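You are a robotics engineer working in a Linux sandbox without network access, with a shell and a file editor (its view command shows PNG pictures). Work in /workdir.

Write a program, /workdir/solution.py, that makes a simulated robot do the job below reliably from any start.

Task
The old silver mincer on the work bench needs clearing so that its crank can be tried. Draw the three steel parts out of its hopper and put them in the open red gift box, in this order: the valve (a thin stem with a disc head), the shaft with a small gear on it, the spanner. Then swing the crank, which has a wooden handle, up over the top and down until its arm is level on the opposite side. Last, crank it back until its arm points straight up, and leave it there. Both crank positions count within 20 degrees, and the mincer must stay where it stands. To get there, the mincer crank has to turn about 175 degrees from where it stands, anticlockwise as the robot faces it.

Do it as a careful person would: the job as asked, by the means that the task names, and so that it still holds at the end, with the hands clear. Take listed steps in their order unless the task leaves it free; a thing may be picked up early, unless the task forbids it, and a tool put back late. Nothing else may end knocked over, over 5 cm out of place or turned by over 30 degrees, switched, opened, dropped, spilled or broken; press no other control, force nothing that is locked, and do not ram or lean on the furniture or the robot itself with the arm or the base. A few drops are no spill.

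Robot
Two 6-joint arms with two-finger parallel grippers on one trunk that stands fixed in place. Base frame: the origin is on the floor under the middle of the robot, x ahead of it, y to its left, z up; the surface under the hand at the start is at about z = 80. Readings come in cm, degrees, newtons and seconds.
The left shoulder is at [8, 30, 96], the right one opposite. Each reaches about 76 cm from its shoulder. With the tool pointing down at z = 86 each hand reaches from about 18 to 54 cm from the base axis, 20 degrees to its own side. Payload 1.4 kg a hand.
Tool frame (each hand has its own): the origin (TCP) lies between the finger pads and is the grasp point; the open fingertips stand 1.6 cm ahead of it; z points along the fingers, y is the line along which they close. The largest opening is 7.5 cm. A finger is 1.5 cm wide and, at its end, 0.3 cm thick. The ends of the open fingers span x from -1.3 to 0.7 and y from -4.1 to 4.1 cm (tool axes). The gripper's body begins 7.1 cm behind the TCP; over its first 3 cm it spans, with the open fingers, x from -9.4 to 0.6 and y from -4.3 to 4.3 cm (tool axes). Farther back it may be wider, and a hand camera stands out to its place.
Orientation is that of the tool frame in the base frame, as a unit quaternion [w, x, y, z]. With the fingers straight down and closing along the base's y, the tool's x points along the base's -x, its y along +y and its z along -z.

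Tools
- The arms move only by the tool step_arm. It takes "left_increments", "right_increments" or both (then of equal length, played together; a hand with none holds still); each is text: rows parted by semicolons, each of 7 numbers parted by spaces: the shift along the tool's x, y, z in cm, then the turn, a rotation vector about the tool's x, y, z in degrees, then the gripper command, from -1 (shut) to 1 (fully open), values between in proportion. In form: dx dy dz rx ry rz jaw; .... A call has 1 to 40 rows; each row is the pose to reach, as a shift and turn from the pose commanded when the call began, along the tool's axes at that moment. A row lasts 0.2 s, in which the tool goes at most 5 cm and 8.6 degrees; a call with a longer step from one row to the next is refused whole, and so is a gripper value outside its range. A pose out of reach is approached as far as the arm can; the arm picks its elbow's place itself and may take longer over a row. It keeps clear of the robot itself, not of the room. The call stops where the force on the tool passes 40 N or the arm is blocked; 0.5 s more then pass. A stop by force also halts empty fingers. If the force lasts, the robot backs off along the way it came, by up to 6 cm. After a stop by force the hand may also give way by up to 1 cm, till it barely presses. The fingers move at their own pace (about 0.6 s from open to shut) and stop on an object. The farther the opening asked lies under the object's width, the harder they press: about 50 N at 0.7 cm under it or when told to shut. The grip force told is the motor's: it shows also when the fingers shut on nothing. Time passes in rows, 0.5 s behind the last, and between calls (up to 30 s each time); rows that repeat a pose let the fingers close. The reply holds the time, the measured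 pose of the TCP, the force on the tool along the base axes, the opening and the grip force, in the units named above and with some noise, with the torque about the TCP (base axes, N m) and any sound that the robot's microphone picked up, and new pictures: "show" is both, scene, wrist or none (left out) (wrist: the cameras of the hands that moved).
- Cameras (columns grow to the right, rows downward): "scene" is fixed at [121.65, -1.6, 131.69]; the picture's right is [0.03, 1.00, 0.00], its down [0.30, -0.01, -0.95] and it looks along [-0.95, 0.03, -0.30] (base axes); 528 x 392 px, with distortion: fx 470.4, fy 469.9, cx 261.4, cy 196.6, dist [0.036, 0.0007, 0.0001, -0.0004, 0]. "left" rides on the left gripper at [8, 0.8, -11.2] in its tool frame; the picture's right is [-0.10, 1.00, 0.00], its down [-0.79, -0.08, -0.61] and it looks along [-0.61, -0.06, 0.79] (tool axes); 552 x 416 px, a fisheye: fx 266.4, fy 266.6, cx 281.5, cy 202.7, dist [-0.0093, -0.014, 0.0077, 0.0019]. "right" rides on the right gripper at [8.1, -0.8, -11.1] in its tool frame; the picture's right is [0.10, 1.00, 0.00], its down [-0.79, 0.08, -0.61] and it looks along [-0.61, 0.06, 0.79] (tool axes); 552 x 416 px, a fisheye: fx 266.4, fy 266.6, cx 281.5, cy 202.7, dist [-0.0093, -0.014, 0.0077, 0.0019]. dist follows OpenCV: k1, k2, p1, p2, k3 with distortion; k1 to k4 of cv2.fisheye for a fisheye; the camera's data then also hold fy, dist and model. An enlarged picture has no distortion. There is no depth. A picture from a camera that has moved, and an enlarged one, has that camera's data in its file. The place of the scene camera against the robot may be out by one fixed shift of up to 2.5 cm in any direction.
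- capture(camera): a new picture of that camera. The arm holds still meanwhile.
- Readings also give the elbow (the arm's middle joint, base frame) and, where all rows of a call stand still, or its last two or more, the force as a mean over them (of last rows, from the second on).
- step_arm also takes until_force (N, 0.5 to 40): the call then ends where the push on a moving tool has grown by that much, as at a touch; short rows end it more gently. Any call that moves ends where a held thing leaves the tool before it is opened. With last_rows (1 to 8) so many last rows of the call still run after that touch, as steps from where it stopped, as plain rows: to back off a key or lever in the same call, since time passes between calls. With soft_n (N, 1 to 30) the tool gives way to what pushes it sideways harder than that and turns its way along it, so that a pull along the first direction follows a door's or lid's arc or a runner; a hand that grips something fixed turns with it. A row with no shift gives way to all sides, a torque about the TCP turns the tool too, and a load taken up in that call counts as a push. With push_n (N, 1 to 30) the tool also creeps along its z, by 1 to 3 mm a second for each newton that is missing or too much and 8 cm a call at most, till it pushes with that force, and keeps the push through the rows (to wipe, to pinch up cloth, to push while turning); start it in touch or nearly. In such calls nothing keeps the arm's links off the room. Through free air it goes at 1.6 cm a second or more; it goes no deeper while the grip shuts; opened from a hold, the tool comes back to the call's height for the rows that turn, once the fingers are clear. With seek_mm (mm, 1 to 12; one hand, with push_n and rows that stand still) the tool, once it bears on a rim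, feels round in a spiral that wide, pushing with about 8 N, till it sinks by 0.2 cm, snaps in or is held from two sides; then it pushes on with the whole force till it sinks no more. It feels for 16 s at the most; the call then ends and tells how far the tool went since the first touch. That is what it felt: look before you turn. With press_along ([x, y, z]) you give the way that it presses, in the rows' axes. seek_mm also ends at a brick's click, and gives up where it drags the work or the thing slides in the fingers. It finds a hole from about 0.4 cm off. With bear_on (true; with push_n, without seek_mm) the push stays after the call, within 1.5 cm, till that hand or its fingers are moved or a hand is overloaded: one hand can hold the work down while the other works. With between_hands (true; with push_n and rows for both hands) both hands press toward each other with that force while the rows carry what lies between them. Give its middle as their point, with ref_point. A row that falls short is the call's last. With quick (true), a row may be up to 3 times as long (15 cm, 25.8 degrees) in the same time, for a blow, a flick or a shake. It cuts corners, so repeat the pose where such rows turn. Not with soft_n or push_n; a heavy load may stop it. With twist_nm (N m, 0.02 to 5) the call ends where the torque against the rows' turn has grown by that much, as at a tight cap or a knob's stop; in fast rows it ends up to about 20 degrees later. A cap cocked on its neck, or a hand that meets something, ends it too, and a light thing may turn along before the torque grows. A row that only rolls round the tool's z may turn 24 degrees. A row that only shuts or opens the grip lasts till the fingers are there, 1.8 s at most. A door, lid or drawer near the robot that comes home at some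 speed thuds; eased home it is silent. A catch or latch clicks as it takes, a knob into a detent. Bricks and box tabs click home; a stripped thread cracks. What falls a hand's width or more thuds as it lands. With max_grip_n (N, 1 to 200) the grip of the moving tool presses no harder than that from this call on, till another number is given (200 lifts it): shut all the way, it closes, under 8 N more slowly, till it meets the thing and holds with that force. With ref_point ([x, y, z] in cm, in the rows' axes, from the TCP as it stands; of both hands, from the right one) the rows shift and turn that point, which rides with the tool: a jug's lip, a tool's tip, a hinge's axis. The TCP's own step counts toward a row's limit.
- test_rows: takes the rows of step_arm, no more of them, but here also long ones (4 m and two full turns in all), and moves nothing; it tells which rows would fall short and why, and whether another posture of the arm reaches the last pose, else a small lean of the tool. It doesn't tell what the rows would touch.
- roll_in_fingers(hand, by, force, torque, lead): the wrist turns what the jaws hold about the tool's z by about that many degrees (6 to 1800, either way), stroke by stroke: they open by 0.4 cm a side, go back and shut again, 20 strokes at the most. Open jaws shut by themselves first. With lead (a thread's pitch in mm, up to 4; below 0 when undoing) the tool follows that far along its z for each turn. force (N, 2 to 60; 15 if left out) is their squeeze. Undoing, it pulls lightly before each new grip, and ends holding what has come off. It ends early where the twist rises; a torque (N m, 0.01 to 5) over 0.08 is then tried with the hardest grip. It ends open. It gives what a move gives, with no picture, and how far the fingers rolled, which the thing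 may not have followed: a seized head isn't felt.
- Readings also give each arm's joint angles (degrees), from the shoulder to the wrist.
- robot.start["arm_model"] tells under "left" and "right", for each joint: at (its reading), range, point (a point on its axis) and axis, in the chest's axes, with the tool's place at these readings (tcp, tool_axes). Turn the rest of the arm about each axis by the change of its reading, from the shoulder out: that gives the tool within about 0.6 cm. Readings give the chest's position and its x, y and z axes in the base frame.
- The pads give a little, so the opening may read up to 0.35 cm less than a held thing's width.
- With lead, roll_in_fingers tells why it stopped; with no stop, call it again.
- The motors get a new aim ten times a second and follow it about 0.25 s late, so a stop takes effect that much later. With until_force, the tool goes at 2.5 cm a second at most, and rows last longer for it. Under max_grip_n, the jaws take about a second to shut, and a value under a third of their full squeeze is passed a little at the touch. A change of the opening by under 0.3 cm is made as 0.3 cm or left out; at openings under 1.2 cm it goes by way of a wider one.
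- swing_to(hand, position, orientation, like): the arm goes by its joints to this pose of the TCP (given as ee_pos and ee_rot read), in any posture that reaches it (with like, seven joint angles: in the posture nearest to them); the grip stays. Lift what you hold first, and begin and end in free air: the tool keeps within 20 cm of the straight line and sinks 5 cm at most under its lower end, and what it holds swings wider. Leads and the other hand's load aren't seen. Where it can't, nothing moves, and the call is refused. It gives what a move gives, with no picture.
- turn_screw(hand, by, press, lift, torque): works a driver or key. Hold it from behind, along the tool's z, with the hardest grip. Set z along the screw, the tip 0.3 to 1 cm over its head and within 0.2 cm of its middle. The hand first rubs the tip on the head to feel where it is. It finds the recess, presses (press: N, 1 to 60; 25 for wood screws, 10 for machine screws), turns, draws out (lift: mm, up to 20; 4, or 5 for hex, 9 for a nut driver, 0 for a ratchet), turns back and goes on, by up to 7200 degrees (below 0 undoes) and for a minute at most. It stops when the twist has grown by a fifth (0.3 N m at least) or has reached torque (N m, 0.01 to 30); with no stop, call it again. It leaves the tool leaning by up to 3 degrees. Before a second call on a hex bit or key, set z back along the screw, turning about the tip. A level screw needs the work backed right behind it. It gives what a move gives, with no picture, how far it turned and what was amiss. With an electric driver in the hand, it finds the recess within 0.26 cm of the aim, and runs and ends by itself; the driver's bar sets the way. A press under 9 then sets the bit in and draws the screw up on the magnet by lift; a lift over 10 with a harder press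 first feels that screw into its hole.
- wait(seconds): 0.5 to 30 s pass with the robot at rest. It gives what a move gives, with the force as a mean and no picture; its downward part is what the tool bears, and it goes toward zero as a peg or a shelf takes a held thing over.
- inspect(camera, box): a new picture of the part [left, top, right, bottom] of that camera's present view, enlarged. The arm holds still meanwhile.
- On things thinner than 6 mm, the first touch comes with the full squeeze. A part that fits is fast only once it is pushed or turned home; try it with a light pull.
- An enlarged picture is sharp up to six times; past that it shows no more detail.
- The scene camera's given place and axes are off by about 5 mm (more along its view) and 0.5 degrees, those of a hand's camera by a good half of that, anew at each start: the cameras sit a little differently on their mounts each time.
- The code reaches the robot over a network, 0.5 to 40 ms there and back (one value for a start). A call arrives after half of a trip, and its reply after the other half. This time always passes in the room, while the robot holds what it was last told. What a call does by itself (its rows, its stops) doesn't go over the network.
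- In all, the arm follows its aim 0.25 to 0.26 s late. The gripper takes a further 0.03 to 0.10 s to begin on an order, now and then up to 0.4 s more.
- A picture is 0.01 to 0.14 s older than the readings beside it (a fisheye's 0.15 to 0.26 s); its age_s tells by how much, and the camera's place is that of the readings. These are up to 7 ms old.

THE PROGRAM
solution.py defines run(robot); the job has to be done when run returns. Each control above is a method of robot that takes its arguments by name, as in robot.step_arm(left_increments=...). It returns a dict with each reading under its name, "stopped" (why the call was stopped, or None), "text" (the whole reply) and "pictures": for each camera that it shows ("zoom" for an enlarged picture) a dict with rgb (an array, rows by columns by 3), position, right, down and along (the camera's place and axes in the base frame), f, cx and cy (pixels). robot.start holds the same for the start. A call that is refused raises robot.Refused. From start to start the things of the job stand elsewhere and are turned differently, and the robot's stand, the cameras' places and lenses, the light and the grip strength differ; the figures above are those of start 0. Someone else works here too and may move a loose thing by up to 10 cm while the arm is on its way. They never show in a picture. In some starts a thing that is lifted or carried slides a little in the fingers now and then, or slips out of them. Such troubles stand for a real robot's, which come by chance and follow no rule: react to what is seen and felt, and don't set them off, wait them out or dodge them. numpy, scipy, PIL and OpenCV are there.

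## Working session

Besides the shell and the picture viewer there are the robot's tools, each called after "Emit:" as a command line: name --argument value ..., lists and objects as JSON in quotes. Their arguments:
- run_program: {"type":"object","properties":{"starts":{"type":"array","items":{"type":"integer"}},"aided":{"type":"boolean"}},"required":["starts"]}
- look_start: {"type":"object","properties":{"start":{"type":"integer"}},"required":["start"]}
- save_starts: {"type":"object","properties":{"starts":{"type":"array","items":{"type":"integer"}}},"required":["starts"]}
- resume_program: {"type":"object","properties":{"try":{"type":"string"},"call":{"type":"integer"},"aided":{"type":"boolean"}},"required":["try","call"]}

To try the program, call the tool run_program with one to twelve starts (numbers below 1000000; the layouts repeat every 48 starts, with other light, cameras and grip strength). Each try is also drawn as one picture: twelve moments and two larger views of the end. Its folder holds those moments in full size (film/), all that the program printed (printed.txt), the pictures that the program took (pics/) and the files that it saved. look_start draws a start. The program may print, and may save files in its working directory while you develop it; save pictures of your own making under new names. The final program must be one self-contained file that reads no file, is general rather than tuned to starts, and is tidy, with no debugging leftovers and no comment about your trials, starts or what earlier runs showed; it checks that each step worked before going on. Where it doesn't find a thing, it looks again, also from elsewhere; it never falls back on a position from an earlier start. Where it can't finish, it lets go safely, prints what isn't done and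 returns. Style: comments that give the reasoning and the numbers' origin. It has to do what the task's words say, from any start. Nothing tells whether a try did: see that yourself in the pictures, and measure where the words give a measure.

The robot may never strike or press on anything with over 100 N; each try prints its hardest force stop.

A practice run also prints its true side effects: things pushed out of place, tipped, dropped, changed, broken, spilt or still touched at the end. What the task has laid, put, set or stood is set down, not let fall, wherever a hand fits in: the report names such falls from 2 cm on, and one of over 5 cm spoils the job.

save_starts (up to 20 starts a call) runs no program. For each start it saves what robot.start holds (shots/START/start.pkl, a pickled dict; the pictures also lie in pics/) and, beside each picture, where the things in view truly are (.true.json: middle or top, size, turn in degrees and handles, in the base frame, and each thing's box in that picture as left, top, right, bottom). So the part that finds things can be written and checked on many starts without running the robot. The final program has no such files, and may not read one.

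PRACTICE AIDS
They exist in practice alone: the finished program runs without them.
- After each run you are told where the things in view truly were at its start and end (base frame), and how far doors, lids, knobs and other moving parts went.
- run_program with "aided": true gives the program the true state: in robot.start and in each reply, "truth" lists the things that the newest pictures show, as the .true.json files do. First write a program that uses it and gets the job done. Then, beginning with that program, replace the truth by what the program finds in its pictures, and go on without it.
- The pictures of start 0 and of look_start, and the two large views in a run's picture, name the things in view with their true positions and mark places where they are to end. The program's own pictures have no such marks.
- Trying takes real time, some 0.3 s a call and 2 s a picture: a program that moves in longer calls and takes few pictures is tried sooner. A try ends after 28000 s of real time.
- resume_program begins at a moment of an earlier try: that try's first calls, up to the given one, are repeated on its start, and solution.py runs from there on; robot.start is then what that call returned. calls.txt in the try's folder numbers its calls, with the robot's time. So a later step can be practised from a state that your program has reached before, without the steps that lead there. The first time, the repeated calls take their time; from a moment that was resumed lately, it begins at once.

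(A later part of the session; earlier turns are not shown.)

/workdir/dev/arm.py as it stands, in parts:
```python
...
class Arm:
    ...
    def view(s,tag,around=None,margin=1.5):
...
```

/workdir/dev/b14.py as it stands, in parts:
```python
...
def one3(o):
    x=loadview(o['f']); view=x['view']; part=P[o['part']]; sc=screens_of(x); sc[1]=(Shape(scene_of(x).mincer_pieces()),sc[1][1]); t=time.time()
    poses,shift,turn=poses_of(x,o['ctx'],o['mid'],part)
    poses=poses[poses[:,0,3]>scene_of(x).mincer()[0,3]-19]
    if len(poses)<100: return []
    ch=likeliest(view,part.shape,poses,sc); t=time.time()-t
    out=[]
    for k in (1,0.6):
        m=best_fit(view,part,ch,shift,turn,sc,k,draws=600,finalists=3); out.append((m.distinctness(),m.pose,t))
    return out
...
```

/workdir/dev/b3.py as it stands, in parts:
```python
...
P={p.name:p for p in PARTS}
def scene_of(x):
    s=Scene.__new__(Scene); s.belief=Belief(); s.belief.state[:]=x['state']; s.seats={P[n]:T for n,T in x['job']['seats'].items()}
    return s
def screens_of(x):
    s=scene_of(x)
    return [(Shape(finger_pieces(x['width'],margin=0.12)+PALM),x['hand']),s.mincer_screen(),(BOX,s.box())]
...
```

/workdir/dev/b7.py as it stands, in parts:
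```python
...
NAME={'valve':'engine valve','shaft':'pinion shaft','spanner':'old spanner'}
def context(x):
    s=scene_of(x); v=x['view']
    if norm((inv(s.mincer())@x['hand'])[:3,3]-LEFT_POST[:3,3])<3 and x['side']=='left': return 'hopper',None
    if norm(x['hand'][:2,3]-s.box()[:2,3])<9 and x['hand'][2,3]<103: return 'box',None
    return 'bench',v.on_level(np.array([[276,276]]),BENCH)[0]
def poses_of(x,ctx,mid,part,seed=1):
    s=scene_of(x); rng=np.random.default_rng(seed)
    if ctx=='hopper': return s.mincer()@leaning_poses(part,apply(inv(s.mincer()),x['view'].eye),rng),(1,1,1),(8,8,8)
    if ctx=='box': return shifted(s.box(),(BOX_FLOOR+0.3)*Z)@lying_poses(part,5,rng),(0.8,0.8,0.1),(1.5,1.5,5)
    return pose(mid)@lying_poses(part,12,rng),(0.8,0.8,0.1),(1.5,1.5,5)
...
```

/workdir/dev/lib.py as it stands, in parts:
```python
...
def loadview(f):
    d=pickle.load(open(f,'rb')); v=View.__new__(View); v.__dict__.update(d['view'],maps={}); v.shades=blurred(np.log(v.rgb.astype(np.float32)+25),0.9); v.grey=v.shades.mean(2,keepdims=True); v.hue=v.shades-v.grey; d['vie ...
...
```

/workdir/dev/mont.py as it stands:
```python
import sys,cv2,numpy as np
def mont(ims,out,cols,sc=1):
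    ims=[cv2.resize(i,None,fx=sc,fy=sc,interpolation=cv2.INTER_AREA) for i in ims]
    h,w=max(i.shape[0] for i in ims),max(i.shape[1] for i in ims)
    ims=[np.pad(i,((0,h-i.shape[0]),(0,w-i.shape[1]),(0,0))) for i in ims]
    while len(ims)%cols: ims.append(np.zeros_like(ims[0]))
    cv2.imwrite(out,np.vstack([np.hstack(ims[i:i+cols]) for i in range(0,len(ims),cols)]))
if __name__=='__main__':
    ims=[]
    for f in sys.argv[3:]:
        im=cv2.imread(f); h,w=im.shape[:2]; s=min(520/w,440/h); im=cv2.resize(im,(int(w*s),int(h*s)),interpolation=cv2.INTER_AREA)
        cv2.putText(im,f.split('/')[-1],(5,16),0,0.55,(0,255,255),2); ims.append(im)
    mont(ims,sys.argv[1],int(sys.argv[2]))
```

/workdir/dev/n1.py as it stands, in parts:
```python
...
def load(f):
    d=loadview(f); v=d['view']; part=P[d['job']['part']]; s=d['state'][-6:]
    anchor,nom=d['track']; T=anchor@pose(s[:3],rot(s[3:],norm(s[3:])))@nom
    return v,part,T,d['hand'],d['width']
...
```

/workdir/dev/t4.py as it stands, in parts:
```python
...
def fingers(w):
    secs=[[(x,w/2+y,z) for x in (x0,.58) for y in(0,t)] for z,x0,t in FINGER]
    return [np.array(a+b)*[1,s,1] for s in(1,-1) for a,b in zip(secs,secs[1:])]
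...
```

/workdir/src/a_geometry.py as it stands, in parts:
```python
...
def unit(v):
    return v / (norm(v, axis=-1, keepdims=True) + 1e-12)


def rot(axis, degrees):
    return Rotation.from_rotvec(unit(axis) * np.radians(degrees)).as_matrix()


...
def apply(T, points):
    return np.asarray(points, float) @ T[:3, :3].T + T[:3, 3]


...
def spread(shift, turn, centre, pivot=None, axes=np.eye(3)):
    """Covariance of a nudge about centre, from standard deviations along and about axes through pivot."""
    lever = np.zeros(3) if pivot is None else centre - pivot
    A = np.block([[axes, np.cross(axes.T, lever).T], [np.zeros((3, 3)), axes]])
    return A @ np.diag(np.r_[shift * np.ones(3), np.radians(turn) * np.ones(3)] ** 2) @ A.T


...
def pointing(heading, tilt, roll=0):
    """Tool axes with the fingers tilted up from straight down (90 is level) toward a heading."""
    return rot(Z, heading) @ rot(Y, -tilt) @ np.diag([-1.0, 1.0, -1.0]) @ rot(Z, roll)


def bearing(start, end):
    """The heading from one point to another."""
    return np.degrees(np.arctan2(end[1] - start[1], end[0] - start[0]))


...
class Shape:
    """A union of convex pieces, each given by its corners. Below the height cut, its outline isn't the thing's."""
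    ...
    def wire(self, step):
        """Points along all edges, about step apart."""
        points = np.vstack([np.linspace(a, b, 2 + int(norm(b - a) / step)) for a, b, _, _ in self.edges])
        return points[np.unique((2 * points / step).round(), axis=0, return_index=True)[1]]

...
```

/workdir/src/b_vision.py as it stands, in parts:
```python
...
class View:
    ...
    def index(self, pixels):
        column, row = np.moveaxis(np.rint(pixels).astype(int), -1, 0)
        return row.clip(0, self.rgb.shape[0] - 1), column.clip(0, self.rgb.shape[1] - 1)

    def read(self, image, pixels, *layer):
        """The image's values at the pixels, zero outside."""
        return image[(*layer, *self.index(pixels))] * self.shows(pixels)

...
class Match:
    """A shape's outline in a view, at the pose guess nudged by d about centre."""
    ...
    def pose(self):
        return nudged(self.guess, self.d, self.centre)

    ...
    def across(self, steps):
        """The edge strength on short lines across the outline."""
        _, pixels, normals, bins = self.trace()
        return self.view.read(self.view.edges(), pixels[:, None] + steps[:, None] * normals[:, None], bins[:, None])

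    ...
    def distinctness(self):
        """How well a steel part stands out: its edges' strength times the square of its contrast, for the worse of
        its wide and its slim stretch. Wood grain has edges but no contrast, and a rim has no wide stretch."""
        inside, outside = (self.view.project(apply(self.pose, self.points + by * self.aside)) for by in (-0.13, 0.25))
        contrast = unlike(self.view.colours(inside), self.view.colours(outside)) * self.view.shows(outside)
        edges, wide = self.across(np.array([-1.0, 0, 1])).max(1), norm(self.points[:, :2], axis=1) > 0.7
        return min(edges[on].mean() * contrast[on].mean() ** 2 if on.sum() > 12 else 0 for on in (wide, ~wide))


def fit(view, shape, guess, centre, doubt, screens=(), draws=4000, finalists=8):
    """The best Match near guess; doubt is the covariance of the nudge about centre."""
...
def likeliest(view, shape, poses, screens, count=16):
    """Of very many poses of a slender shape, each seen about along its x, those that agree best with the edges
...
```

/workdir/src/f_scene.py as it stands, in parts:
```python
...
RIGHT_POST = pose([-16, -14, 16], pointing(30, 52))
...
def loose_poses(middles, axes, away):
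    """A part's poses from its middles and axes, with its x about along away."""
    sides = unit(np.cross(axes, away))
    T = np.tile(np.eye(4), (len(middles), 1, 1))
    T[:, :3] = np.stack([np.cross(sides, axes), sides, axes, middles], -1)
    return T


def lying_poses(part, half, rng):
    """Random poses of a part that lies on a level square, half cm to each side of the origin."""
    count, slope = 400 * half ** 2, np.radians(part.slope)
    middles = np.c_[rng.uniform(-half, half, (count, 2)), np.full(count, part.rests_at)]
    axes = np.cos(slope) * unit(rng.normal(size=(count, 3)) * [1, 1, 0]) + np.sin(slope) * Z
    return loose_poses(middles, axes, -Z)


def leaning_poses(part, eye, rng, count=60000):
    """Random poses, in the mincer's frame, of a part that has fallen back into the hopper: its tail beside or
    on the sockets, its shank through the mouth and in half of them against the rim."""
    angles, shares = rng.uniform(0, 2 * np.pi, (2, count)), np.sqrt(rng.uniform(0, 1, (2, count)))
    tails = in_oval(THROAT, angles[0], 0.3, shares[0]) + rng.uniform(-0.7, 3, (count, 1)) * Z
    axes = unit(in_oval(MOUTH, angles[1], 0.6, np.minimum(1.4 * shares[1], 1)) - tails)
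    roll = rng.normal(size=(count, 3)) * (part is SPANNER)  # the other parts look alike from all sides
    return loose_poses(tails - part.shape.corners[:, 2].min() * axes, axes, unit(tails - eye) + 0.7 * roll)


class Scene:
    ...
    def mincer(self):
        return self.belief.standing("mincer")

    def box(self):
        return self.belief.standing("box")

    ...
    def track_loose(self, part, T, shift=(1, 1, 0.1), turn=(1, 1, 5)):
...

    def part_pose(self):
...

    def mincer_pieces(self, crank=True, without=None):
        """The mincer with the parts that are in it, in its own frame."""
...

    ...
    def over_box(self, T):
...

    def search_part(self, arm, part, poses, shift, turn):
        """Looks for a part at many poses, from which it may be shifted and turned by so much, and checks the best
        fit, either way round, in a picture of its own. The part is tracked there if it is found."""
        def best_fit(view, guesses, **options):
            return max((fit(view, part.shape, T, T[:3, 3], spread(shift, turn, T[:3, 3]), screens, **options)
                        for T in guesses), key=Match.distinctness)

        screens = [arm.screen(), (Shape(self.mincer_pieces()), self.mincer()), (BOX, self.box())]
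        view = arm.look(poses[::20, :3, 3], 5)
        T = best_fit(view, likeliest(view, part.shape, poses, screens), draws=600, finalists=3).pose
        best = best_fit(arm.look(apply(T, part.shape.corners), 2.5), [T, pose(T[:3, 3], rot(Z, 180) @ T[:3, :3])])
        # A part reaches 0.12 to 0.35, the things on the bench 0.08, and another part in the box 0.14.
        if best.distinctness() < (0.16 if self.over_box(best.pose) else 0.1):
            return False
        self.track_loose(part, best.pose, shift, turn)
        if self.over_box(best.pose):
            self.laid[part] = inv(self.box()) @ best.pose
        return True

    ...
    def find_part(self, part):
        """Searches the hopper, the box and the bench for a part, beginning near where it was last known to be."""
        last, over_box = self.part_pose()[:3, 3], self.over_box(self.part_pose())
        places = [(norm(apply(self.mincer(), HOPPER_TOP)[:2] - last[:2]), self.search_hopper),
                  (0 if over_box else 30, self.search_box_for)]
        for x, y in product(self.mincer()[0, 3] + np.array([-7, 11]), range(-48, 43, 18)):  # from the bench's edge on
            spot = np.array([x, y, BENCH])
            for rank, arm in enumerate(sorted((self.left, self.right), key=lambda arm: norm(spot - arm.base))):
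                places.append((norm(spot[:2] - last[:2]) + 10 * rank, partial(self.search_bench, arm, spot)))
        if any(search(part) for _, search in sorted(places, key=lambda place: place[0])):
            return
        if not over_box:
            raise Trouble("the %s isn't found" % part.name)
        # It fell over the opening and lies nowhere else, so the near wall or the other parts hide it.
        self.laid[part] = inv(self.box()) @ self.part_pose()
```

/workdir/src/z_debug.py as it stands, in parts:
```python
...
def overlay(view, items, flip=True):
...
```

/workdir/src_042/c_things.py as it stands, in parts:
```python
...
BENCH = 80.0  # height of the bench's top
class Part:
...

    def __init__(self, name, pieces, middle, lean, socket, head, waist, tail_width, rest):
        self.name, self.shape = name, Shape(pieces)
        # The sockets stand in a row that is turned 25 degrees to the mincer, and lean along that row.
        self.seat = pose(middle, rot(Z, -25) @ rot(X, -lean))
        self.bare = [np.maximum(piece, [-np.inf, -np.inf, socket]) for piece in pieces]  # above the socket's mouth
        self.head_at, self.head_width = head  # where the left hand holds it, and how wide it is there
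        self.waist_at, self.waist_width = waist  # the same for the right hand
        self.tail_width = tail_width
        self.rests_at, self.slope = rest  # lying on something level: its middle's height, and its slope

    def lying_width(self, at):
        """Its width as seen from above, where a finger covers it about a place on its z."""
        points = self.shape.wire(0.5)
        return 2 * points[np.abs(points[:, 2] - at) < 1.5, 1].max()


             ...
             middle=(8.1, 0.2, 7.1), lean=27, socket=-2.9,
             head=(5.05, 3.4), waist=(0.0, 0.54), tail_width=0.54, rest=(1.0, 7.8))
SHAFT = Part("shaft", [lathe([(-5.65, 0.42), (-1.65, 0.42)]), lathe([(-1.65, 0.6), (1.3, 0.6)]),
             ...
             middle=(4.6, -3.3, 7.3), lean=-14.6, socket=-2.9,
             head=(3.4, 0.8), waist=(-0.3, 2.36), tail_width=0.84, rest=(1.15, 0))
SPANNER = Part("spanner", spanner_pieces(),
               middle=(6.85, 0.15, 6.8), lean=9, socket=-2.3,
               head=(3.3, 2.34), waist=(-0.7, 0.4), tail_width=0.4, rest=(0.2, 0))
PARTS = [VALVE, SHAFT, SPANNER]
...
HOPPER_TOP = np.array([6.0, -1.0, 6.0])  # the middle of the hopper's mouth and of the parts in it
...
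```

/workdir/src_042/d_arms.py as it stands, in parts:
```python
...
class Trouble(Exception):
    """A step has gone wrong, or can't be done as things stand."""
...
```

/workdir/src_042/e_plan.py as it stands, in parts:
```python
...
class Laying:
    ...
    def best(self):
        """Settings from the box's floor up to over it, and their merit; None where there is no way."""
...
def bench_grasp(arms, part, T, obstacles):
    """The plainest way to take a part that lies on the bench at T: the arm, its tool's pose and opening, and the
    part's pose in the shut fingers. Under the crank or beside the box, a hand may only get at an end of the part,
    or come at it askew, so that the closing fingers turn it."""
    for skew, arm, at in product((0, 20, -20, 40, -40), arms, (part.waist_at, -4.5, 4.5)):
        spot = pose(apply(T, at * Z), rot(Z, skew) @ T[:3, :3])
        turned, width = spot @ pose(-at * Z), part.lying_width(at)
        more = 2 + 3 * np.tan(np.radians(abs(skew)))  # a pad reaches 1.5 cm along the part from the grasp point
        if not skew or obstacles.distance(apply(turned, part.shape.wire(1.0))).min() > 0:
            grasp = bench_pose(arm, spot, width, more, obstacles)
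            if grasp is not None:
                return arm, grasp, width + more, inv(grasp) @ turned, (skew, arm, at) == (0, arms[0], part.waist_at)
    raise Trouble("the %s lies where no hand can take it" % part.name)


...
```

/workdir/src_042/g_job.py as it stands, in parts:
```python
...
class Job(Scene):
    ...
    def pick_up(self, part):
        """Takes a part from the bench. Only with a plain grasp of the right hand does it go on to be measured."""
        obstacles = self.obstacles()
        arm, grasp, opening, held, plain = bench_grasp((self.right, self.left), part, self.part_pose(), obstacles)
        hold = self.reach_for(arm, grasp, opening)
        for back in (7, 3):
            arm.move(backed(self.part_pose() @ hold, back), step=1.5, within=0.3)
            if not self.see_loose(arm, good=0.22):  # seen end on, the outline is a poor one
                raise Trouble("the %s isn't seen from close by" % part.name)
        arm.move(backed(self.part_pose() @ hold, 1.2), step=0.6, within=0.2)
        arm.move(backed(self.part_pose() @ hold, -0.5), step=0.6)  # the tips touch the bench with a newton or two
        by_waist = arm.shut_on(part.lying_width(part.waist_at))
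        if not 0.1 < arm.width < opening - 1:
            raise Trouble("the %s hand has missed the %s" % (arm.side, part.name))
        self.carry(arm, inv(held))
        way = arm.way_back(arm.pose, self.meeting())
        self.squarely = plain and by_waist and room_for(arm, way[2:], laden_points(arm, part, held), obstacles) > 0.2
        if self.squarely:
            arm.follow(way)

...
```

```bash
cd /workdir; python dev/mont.py dev/m.png 4 runs/043_start32/f{260,348,116,083}.jpg runs/043_start43/f{362,370,371,373}.jpg runs/043_start33/f{170,198}.jpg runs/043_start35/f{115,116}.jpg; python -c "
import cv2; im=cv2.imread('dev/m.png'); print(im.shape); cv2.imwrite('dev/m.png',cv2.resize(im,None,fx=1700/im.shape[1],fy=1700/im.shape[1],interpolation=cv2.INTER_AREA))"; grep -A8 "^DIST 370" runs/043_start43/log.txt | cut -c1-170; grep -A4 "^DIST 348" runs/043_start32/log.txt | cut -c1-170
```

```text
(1320, 1760, 3)
DIST 370 0.15 [59.89  1.82 99.43]
  fit 370 search_part q 0.32 n 200 score 31 d [ 0.85 -0.31  2.17] [ 0.92 -5.63  2.2 ] chi 6.1 (0.9s)
DIST 371 0.06 [58.82  1.95 96.4 ]
  fit 371 search_part q 0.23 n 211 score 11 d [-0.22 -0.18 -0.86] [-18.42  11.12 -10.43] chi 9.7 (0.2s)
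  fit 373 see_loose q 0.47 n 203 score 62 d [-2.1   1.49 -1.62] [3.86 7.33 7.  ] chi 7.2 (0.8s)
     841.4 l n7 p [ 39.89  11.11 105.1 ] w 7.50/7.5 g 0 F [ 1.8 -1.6  3.1] lead [-0.22  0.18  0.8  -0.87  0.34 -0.15]  
  move left search_hopper [ 39.88  11.04 105.04] err [0.02 0.07 0.06] 0.3 slack 7.7
  fit 375 see_loose q 0.38 n 218 score 41 d [-0.96 -1.32  1.31] [-4.37 -1.9   1.84] chi 19.5 (0.8s)
     844.2 l n7 p [ 41.07  29.99 108.42] w 7.50/7.5 g 0 F [-4.3 -0.5 -6. ] lead [ 0.    0.53 -0.87  0.46 -0.29  0.05]  
DIST 348 0.14 [ 54.45 -40.97  80.22]
  fit 348 search_part q 0.36 n 126 score 26 d [-0.05 -0.02  0.02] [ 0.73  0.04 -0.02] chi 0.3 (0.8s)
DIST 349 0.00 [ 55.22 -41.11  80.2 ]
  fit 349 search_part q 0.36 n 90 score 19 d [ 0.72 -0.15  0.  ] [ 0.42 -0.09 -0.26] chi 0.9 (0.1s)
     796.3 r n3 p [ 41.37 -42.04 108.07] w 7.46/7.5 g 0 F [ 4.2 -0.7  4.6] lead [-0.06 -0.4   0.46 -0.26  0.39 -0.37]  
```

View /workdir/dev/m.png

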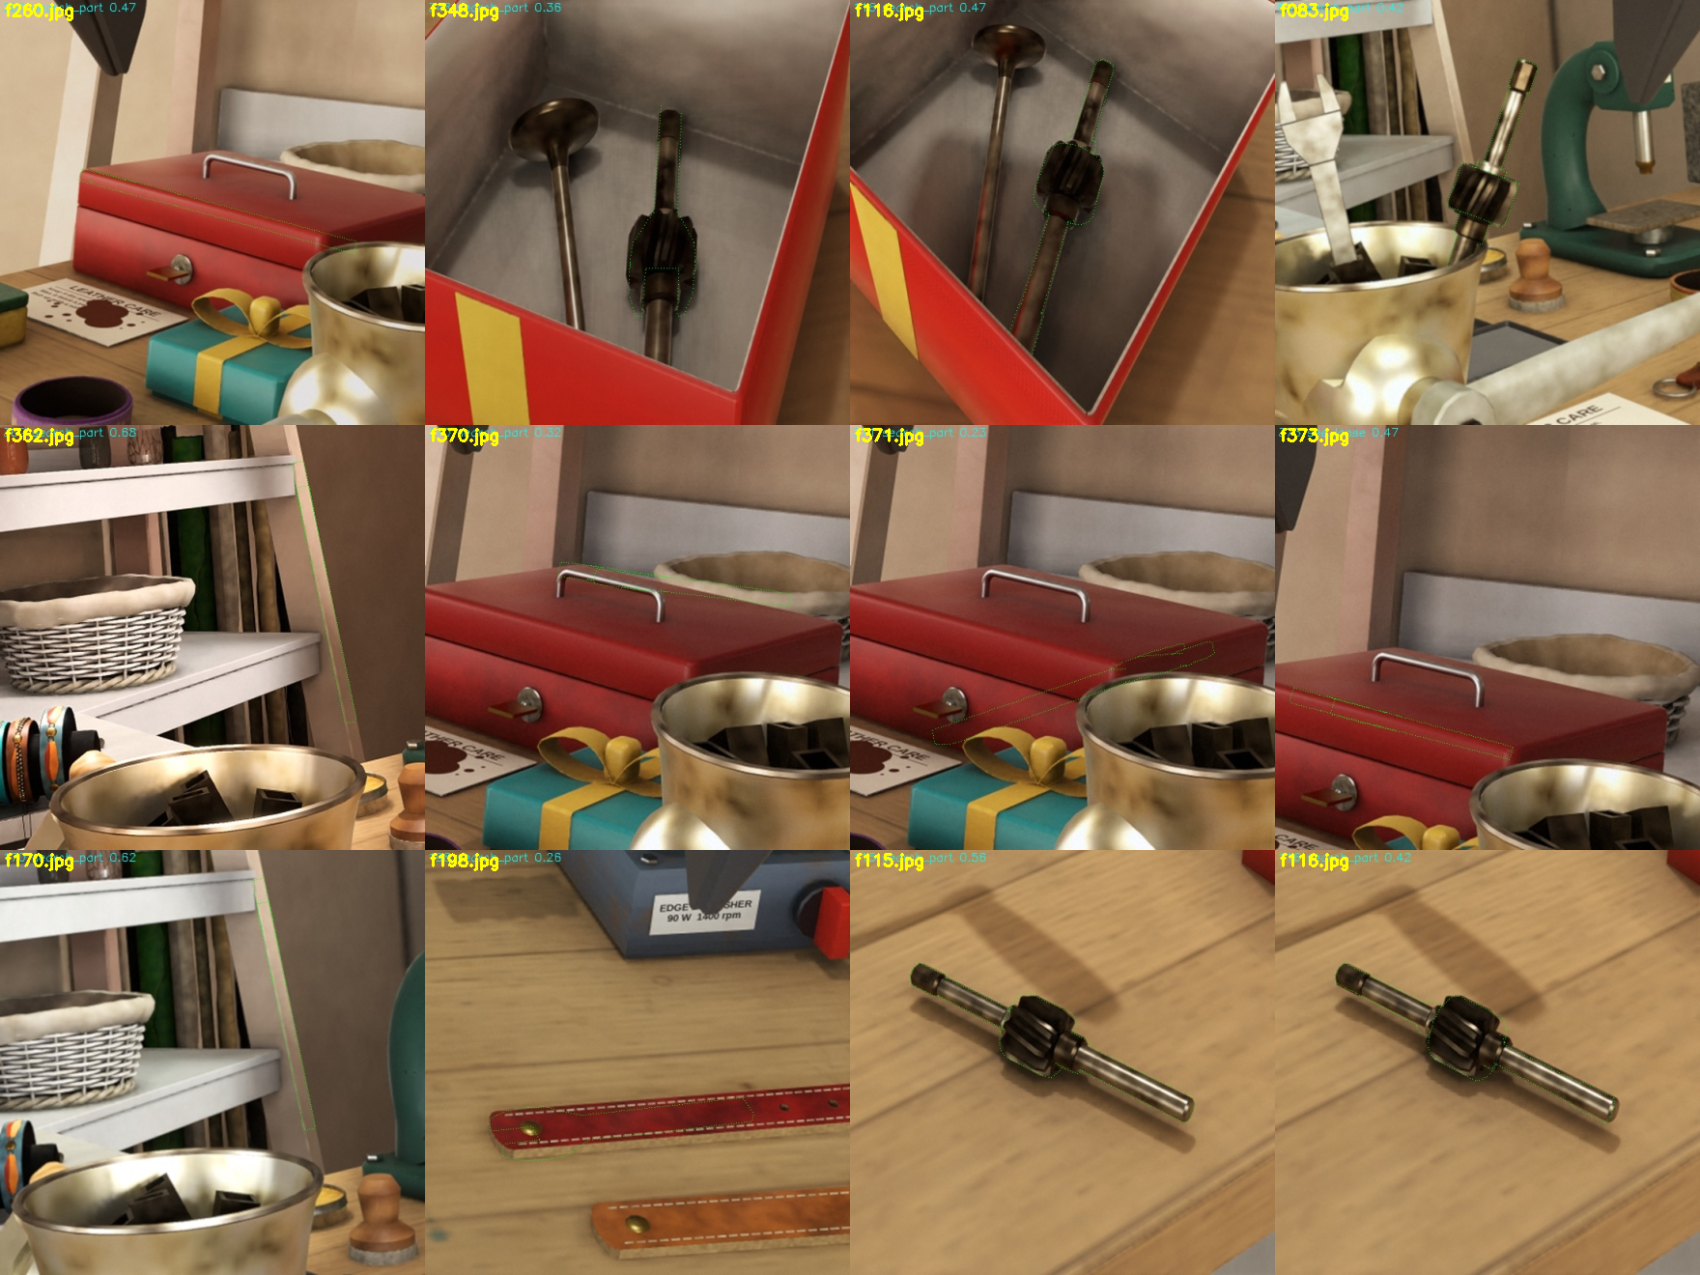

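```bash
cd /workdir; python - <<'EOF'
def sub(f,a,b):
    s=open(f).read(); assert s.count(a)==1,(f,a,s.count(a)); open(f,'w').write(s.replace(a,b))
f='src/b_vision.py'
sub(f,'''        edges, wide = self.across(np.array([-1.0, 0, 1])).max(1), norm(self.points[:, :2], axis=1) > 0.7
''','''        edges = self.across(np.array([-1.0, 0, 1])).max(1)
        wide = np.abs(self.points @ unit(np.cross(Z, apply(inv(self.pose), self.view.eye)))) > 0.7  # cm off its axis
''')
sub(f,"Wood grain has edges but no contrast, and a rim has no wide stretch.","Wood grain has edges but no contrast, and a rim has no wide stretch.")
f='src/c_things.py'
sub(f,"tail_width, rest):","tail_width, rests):")
sub(f,'''        self.rests_at, self.slope = rest  # lying on something level: its middle's height, and its slope

    def lying_width(self, at):
        """Its width as seen from above, where a finger covers it about a place on its z."""
        points = self.shape.wire(0.5)
        return 2 * points[np.abs(points[:, 2] - at) < 1.5, 1].max()
''','''        self.rests = rests  # the ways it can lie on something level: its middle's height, its slope and its roll
        self.rests_at = rests[0][0]

    def lying_width(self, T, at):
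        """Its width as seen from above when it lies at T, where a finger covers it about a place on its z."""
        points = self.shape.wire(0.5)
        return np.ptp(apply(T, points[np.abs(points[:, 2] - at) < 1.5]) @ unit(np.cross(Z, T[:3, 2])))
''')
sub(f,"rest=(1.0, 7.8))","rests=[(1.0, 7.8, 0)])")
sub(f,"rest=(1.15, 0))","rests=[(1.15, 0, 0)])")
sub(f,"rest=(0.2, 0))","rests=[(0.2, 0, 0), (0.88, 5, 90)])  # flat, on edge")
f='src/e_plan.py'
sub(f,"part.lying_width(at)","part.lying_width(T, at)")
sub(f,'''    """The plainest way to take a part that lies on the bench at T: the arm, its tool's pose and opening, and the
    part's pose in the shut fingers. Under the crank or beside the box, a hand may only get at an end of the part,
    or come at it askew, so that the closing fingers turn it."""''','''    """The plainest way to take a part that lies on the bench at T. Under the crank or beside the box, a hand may
    only get at an end of the part, or come at it askew, so that the closing fingers turn it. Gives the arm, its
    tool's pose and opening, the part's pose in the shut fingers, and whether it is the first arm's plain grasp."""''')
sub('src/g_job.py',"part.lying_width(part.waist_at)","part.lying_width(self.part_pose(), part.waist_at)")
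f='src/f_scene.py'
s=open(f).read()
a=s.index("    count, slope = 400"); b=s.index("def leaning_poses")
s=s[:a]+'''    count, poses = 400 * half ** 2, []
    for height, slope, roll in part.rests:
        middles = np.c_[rng.uniform(-half, half, (count, 2)), np.full(count, height)]
        axes = unit(unit(rng.normal(size=(count, 3)) * [1, 1, 0]) + np.tan(np.radians(slope)) * Z)
        poses.append(loose_poses(middles, axes, -Z) @ pose(R=rot(Z, roll)))
    return np.vstack(poses)


'''+s[b:]
open(f,'w').write(s)
sub(f,'''        # A part reaches 0.12 to 0.35, the things on the bench 0.08, and another part in the box 0.14.
        if best.distinctness() < (0.16 if self.over_box(best.pose) else 0.1):''','''        # A part in plain view reaches 0.14 to 0.4, other things 0.1, and another part in the box 0.14.
        if best.distinctness() < (0.16 if self.over_box(best.pose) else 0.12):''')
s=open(f).read()
a=s.index("        last, over_box = ")
s=s[:a]+'''        last = self.part_pose()
        places = [(norm(apply(self.mincer(), HOPPER_TOP)[:2] - last[:2, 3]), self.search_hopper),
                  (0 if self.over_box(last) else 30, self.search_box_for)]
        for x, y in product(self.mincer()[0, 3] + np.array([-7, 11]), range(-48, 43, 18)):  # from the bench's edge on
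            spot = np.array([x, y, BENCH])
            for rank, arm in enumerate(sorted((self.left, self.right), key=lambda arm: norm(spot - arm.base))):
                places.append((norm(spot[:2] - last[:2, 3]) + 10 * rank, partial(self.search_bench, arm, spot)))
        if any(search(part) for _, search in sorted(places, key=lambda place: place[0])):
            return
        self.track_loose(part, last)  # rather than anything that was taken for it meanwhile
        if not self.over_box(last):
            raise Trouble("the %s isn't found" % part.name)
        # It fell over the opening and lies nowhere else, so the near wall or the other parts hide it.
        self.laid[part] = inv(self.box()) @ last

'''
open(f,'w').write(s)
EOF
grep -n "slope" src/*.py | grep "part\." ; cat > dev/b17.py <<'EOF'
import sys; sys.path.insert(0,'dev')
from b7 import *
from multiprocessing import Pool
def best_fit(view,part,guesses,shift,turn,sc,**kw):
    return max((fit(view,part.shape,T,T[:3,3],spread(shift,turn,T[:3,3]),sc,**kw) for T in guesses),key=Match.distinctness)
def one(f):
    x=loadview(f); view=x['view']; part=P[x['job']['part']]; sc=screens_of(x); sc[1]=(Shape(scene_of(x).mincer_pieces()),sc[1][1])
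    ctx,mid=context(x)
    if norm((inv(scene_of(x).mincer())@x['hand'])[:3,3]-RIGHT_POST[:3,3])<3 and x['side']=='right' and abs(x['hand'][2,2]+0.616)<0.05: ctx='hopper'
    poses,shift,turn=poses_of(x,ctx,mid,part)
    m=best_fit(view,part,likeliest(view,part.shape,poses,sc),shift,turn,sc,draws=600,finalists=3)
    t=x['truth'].get(NAME[part.name])
    return f[5:-4],ctx,part.name,round(float(m.distinctness()),2),m.pose[:3,3],m.pose[:3,0],t and t['centre']
if __name__=='__main__':
    for r in Pool(2).map(one,['runs/%s.pkl'%a for a in sys.argv[1:]]): print(*r)
EOF
ls runs/043_start32/v{148,152,156,160,164,168,170,172}.pkl; OMP_NUM_THREADS=1 python dev/b17.py 043_start32/v{148,152,156,170,258,081} 043_start37/v{133,145} 043_start43/v{360,368,255} 043_start33/v{167,066} 043_start38/v124 026_start7/v101 025_start122/v117 025_start126/v121 028_start3/v128 032_start4832/v109 041_start9615/v109
```

```text
src/f_scene.py:45:    for height, slope, roll in part.rests:
runs/043_start32/v148.pkl
runs/043_start32/v152.pkl
runs/043_start32/v156.pkl
runs/043_start32/v160.pkl
runs/043_start32/v164.pkl
runs/043_start32/v168.pkl
runs/043_start32/v170.pkl
043_start32/v148 bench spanner 0.02 [ 34.68 -22.35  80.21] [-0.    0.01 -1.  ] [53.7, 2.7, 80.9]
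043_start32/v152 bench spanner 0.05 [34.36 18.98 80.21] [ 0.01  0.   -1.  ] [53.7, 2.7, 80.9]
043_start32/v156 bench spanner 0.03 [ 30.86 -15.07  80.19] [ 0.  0. -1.] [53.7, 2.7, 80.9]
043_start32/v170 bench spanner 0.04 [ 69.   -23.13  80.87] [ 0.97 -0.24 -0.01] [53.7, 2.7, 80.9]
043_start32/v258 hopper spanner 0.08 [58.63 10.08 96.32] [ 0.23  0.71 -0.66] [53.7, 2.7, 80.9]
043_start32/v081 hopper shaft 0.19 [58.05  1.24 97.41] [ 0.9  -0.41 -0.17] [58.8, 0.4, 97.1]
043_start37/v133 bench spanner 0.05 [40.17 -2.91 80.2 ] [ 0. -0. -1.] [59.5, 8.5, 80.9]
043_start37/v145 bench spanner 0.06 [40.35 -1.86 80.21] [ 0.  0. -1.] [59.5, 8.5, 80.9]
043_start43/v360 hopper spanner 0.07 [ 60.14  -4.1  101.15] [ 0.95 -0.03 -0.3 ] [46.9, -34.5, 0.9]
043_start43/v368 hopper spanner 0.04 [57.17  0.95 95.59] [0.32 0.95 0.02] [46.9, -34.5, 0.9]
043_start43/v255 hopper shaft 0.14 [60.57 -5.62 97.31] [ 0.79 -0.41 -0.45] [59.8, -4.9, 97.0]
043_start33/v167 hopper spanner 0.04 [67.6   0.34 98.85] [ 0.82  0.27 -0.5 ] [53.8, -20.9, 80.6]
043_start33/v066 hopper shaft 0.08 [63.57  0.36 97.2 ] [ 0.79 -0.56  0.24] [64.2, 0.0, 97.0]
043_start38/v124 bench spanner 0.24 [66.35  8.31 80.18] [-0.  0. -1.] [67.1, 7.9, 80.2]
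026_start7/v101 hopper spanner 0.05 [67.39 -2.65 99.57] [ 0.59 -0.2  -0.78] [66.9, 2.5, 94.9]
025_start122/v117 box spanner 0.04 [ 62.45 -42.67  81.25] [ 0.  0. -1.] [60.0, -44.3, 81.3]
025_start126/v121 box spanner 0.06 [ 59.98 -16.54  81.28] [-0.01 -0.01 -1.  ] [54.1, -22.3, 80.6]
028_start3/v128 box spanner 0.02 [ 57.88 -20.69  81.93] [-0.99  0.12  0.01] [53.8, -18.9, 81.3]
032_start4832/v109 box spanner 0.09 [ 54.64 -39.28  81.24] [-0.01 -0.   -1.  ] [50.1, -41.2, 81.9]
041_start9615/v109 box spanner 0.07 [ 51.56 -40.37  81.1 ] [ 0.    0.01 -1.  ] [49.4, -33.6, 81.3]ls: cannot access 'runs/043_start32/v172.pkl': No such file or directory
```

```bash
cd /workdir; python - <<'EOF'
s=open('dev/b17.py').read()
s=s.replace("    m=best_fit(view,part,likeliest(view,part.shape,poses,sc),shift,turn,sc,draws=600,finalists=3)\n","""    poses=poses[poses[:,0,3]>scene_of(x).mincer()[0,3]-19]
    ch=likeliest(view,part.shape,poses,sc)
    m=best_fit(view,part,ch,shift,turn,sc,draws=600,finalists=3)
""")
s=s.replace("    return f[5:-4],ctx","""    rank=[i for i,T in enumerate(ch) if t and norm(T[:3,3]-t['centre'])<2.6]; near=poses[norm(poses[:,:3,3]-t['centre'],axis=1)<2.5] if t else []
    d2=0; items=[(part.shape,m.pose,(0,255,0),sc)]
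    if len(near):
        m2=best_fit(view,part,likeliest(view,part.shape,near,sc,6),shift,turn,sc,draws=600,finalists=3); d2=round(float(m2.distinctness()),2); items.append((part.shape,m2.pose,(255,0,255),sc))
    cv2.imwrite('/tmp/o_%s.png'%f[5:-4].replace('/','_'),overlay(view,items))
    return f[5:-4],rank,d2,ctx""")
open('dev/b17.py','w').write(s)
EOF
rm -f /tmp/o_*.png; OMP_NUM_THREADS=1 python dev/b17.py 043_start32/v{148,152,156,170} 043_start37/v{133,145} 026_start7/v101 025_start126/v121 041_start9615/v109; python - <<'EOF'
import cv2,glob,numpy as np
ims=[cv2.imread(f) for f in sorted(glob.glob('/tmp/o_*.png'))]
cv2.imwrite('/workdir/dev/m.png',np.vstack([np.hstack(ims[i:i+3]) for i in range(0,9,3)]))
EOF
```

```text
043_start32/v148 [] 0 bench spanner 0.0 [52.15 -7.01 80.2 ] [-0.  0. -1.] [53.7, 2.7, 80.9]
043_start32/v152 [0, 1, 3, 5, 7, 10, 12] 0.01 bench spanner 0.01 [52.82  2.53 80.21] [ 0. -0. -1.] [53.7, 2.7, 80.9]
043_start32/v156 [0, 1, 3, 5] 0.02 bench spanner 0.02 [53.31  2.19 80.2 ] [ 0. -0. -1.] [53.7, 2.7, 80.9]
043_start32/v170 [] 0 bench spanner 0.04 [ 69.   -23.13  80.87] [ 0.97 -0.24 -0.01] [53.7, 2.7, 80.9]
043_start37/v133 [4, 6, 7, 8, 10] 0.08 bench spanner 0.08 [59.82  8.83 80.21] [ 0. -0. -1.] [59.5, 8.5, 80.9]
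043_start37/v145 [3, 6, 9, 14] 0.02 bench spanner 0.02 [56.9   6.09 80.88] [-0.9   0.44 -0.  ] [59.5, 8.5, 80.9]
026_start7/v101 [] 0.18 hopper spanner 0.05 [67.39 -2.65 99.57] [ 0.59 -0.2  -0.78] [66.9, 2.5, 94.9]
025_start126/v121 [] 0.06 box spanner 0.06 [ 59.98 -16.54  81.28] [-0.01 -0.01 -1.  ] [54.1, -22.3, 80.6]
041_start9615/v109 [3, 6, 7, 9, 11, 12, 13] 0.01 box spanner 0.07 [ 51.56 -40.37  81.1 ] [ 0.    0.01 -1.  ] [49.4, -33.6, 81.3]
```

View /workdir/dev/m.png

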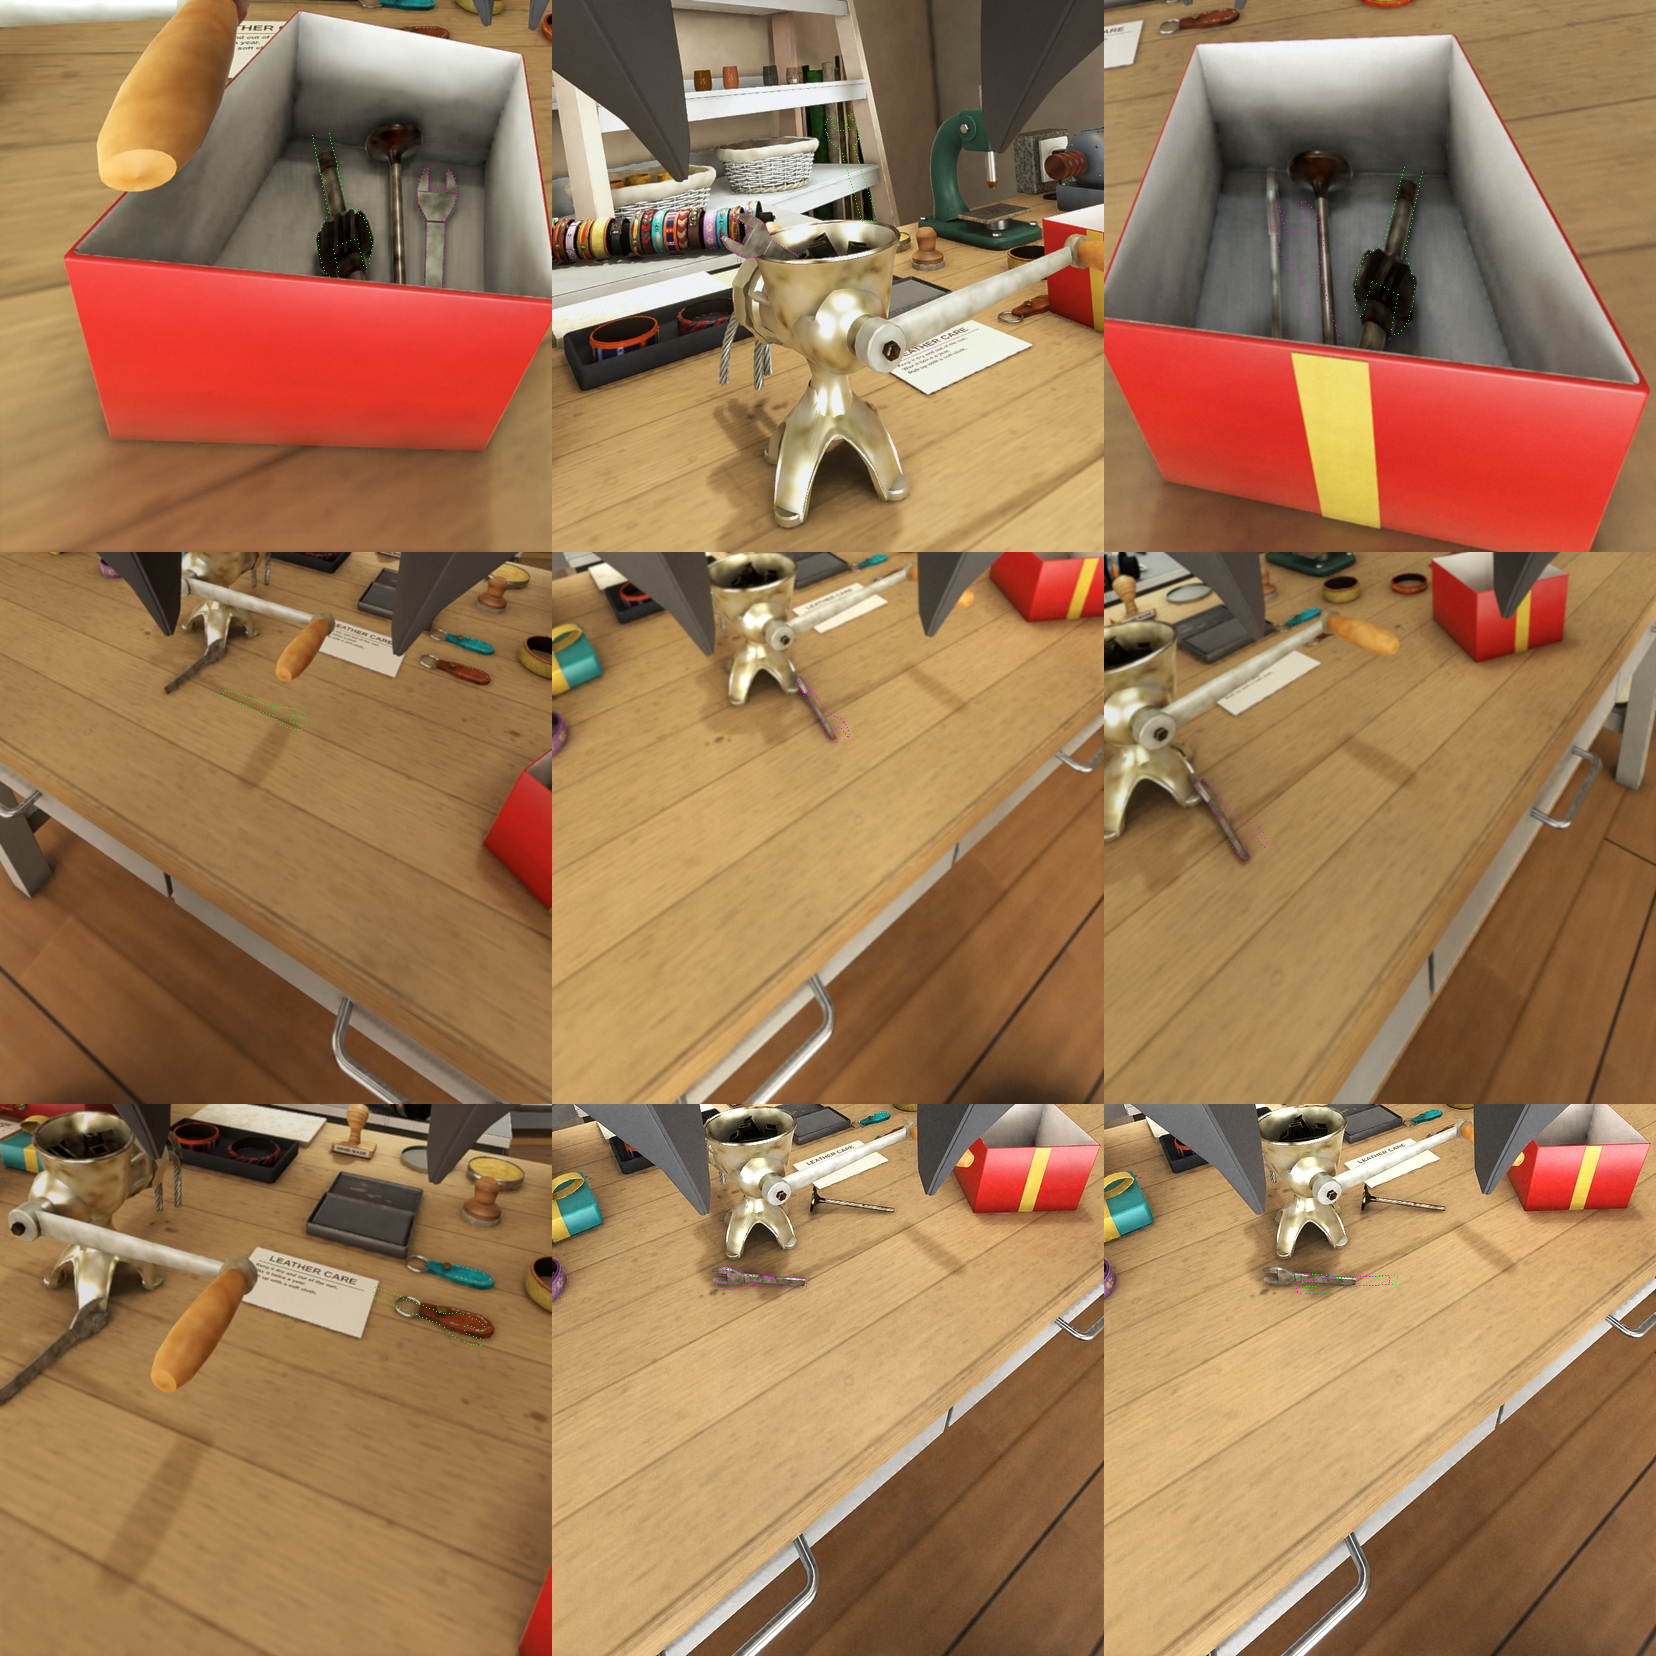

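```bash
cd /workdir; python - <<'EOF'
s=open('dev/b17.py').read()
s=s.replace("    poses,shift,turn=poses_of(x,ctx,mid,part)\n","""    if ctx=='bench':
        base=np.array([6,30 if x['side']=='left' else -30,96]); px=scene_of(x).mincer()[0,3]
        mid=min(((norm(np.array([a,b,108])-d*rot(Z,bearing(base,(a,b)))@X-x['hand'][:3,3])+norm(pointing(bearing(base,(a,b)),t)-x['hand'][:3,:3])*10,(a,b,80)) for a in (px-7,px+11) for b in range(-48,43,18) for t,d in ((10,10),(20,16),(30,24),(38,33))))[1]
    poses,shift,turn=poses_of(x,ctx,mid,part)
""")
s=s.replace("return f[5:-4],rank,d2,ctx","return f[5:-4],x['side'],np.array(mid),rank,d2,ctx")
open('dev/b17.py','w').write(s)
EOF
rm -f /tmp/o_*.png; L=$(python - <<'EOF'
import glob,pickle
out=[]
for run,lo,hi in (('043_start32',140,260),('043_start37',125,150)):
    k=0
    for f in sorted(glob.glob('/workdir/runs/%s/v*.pkl'%run)):
        x=pickle.load(open(f,'rb'))
        if x['who']!='search_part': continue
        k+=1
        if k%2 and lo<=int(f[-7:-4])<=hi and 'old spanner' in x['truth']: out.append(f[14:-4])
print(*out)
EOF
); OMP_NUM_THREADS=1 python dev/b17.py $L | cut -c1-200
```

```text
043_start32/v148 right [ 48.18 -12.    80.  ] [] 0 bench spanner 0.0 [52.11 -6.43 80.2 ] [-0.  0. -1.] [53.7, 2.7, 80.9]
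043_start32/v152 left [48.18  6.   80.  ] [0, 2, 3, 4, 5, 6, 10, 13, 14] 0.0 bench spanner 0.01 [55.87  2.78 80.19] [ 0. -0. -1.] [53.7, 2.7, 80.9]
043_start32/v156 left [ 48.18 -12.    80.  ] [] 0 bench spanner 0.0 [51.12 -6.39 80.88] [-0.99 -0.11 -0.  ] [53.7, 2.7, 80.9]
043_start32/v160 left None [] 0 hopper spanner 0.05 [57.14  4.44 96.92] [ 0.61 -0.79  0.06] [53.7, 2.7, 80.9]
043_start32/v164 right [106.34  32.74  80.  ] [] 0 hopper spanner 0.09 [58.16  8.21 94.45] [0.56 0.48 0.67] [53.7, 2.7, 80.9]
043_start32/v170 right [ 66.18 -12.    80.  ] [] 0 bench spanner 0.03 [ 69.41 -23.35  80.18] [ 0.   -0.02 -1.  ] [53.7, 2.7, 80.9]
043_start32/v174 right [48.18  6.   80.  ] [1, 2, 3, 9, 11] 0.08 bench spanner 0.08 [53.8   2.84 80.18] [-0. -0. -1.] [53.7, 2.7, 80.9]
043_start32/v178 left [66.18  6.   80.  ] [0, 2, 3, 4, 8, 9, 12] 0.06 bench spanner 0.06 [54.68  3.27 80.21] [ 0. -0. -1.] [53.7, 2.7, 80.9]
043_start32/v182 right [ 48.18 -30.    80.  ] [] 0 bench spanner 0.0 [ 50.21 -24.94  80.2 ] [-0.  0. -1.] [53.7, 2.7, 80.9]
043_start32/v186 left [ 66.18 -12.    80.  ] [] 0 bench spanner 0.05 [ 75.49 -19.94  80.88] [ 0.99 -0.13  0.  ] [53.7, 2.7, 80.9]
043_start32/v190 right None [] 0 box spanner 0.1 [ 53.7  -41.01  81.18] [-0. -0. -1.] [53.7, 2.7, 80.9]
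043_start32/v194 right [ 66.18 -30.    80.  ] [] 0 bench spanner 0.04 [ 68.62 -25.26  80.21] [ 0.    0.01 -1.  ] [53.7, 2.7, 80.9]
043_start32/v198 left [48.18 24.   80.  ] [] 0 bench spanner 0.0 [49.12 22.61 80.86] [ 1.   -0.07 -0.  ] [53.7, 2.7, 80.9]
043_start32/v202 right [66.18  6.   80.  ] [0, 11, 15] 0.1 bench spanner 0.1 [53.64  2.95 80.19] [-0.  0. -1.] [53.7, 2.7, 80.9]
043_start32/v206 left [ 48.18 -30.    80.  ] [] 0 bench spanner 0.04 [ 42.86 -35.67  80.9 ] [-0.95  0.3   0.  ] [53.7, 2.7, 80.9]
043_start32/v210 left [66.18 24.   80.  ] [] 0 bench spanner 0.01 [66.4  33.18 80.84] [1.   0.08 0.  ] [53.7, 2.7, 80.9]
043_start32/v214 left [ 66.18 -30.    80.  ] [] 0 bench spanner 0.03 [ 74.71 -21.83  80.87] [-1.    0.05  0.  ] [53.7, 2.7, 80.9]
043_start32/v218 right [48.18 24.   80.  ] [] 0 bench spanner 0.0 [59.7  13.2  80.88] [ 0.99 -0.1   0.  ] [53.7, 2.7, 80.9]
043_start32/v222 right [ 48.18 -48.    80.  ] [] 0 bench spanner 0.0 [ 53.2  -40.83  80.2 ] [ 0.  0. -1.] [53.7, 2.7, 80.9]
043_start32/v226 right [ 66.18 -48.    80.  ] [] 0 bench spanner 0.08 [ 71.85 -59.27  80.2 ] [-0.  0. -1.] [53.7, 2.7, 80.9]
043_start32/v230 right [66.18 24.   80.  ] [] 0 bench spanner 0.01 [66.96 25.41 80.88] [-0.83 -0.55 -0.  ] [53.7, 2.7, 80.9]
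043_start32/v234 left [48.18 42.   80.  ] [] 0 bench spanner 0.0 [43.13 33.64 80.88] [ 1.   -0.01 -0.  ] [53.7, 2.7, 80.9]
043_start32/v238 left [66.18 42.   80.  ] [] 0 bench spanner 0.02 [73.05 32.47 80.22] [-0.  0. -1.] [53.7, 2.7, 80.9]
043_start32/v242 right [48.18 42.   80.  ] [] 0 bench spanner 0.0 [34.92 33.79 80.2 ] [-0. -0. -1.] [53.7, 2.7, 80.9]
043_start32/v254 left None [] 0 hopper spanner 0.04 [58.45  4.21 99.35] [ 0.88 -0.37  0.31] [53.7, 2.7, 80.9]
043_start32/v258 right [105.57  33.62  80.  ] [] 0 hopper spanner 0.08 [58.63 10.08 96.32] [ 0.23  0.71 -0.66] [53.7, 2.7, 80.9]
043_start37/v133 left [53.94  6.   80.  ] [0, 1, 6, 7, 8, 10, 15] 0.12 bench spanner 0.12 [60.07  9.   80.21] [ 0.  0. -1.] [59.5, 8.5, 80.9]
043_start37/v145 left [53.93  6.   80.  ] [0, 3, 7, 10, 12, 13] 0.21 bench spanner 0.21 [59.77  9.52 80.88] [-0.8   0.59 -0.  ] [59.5, 8.5, 80.9]
```

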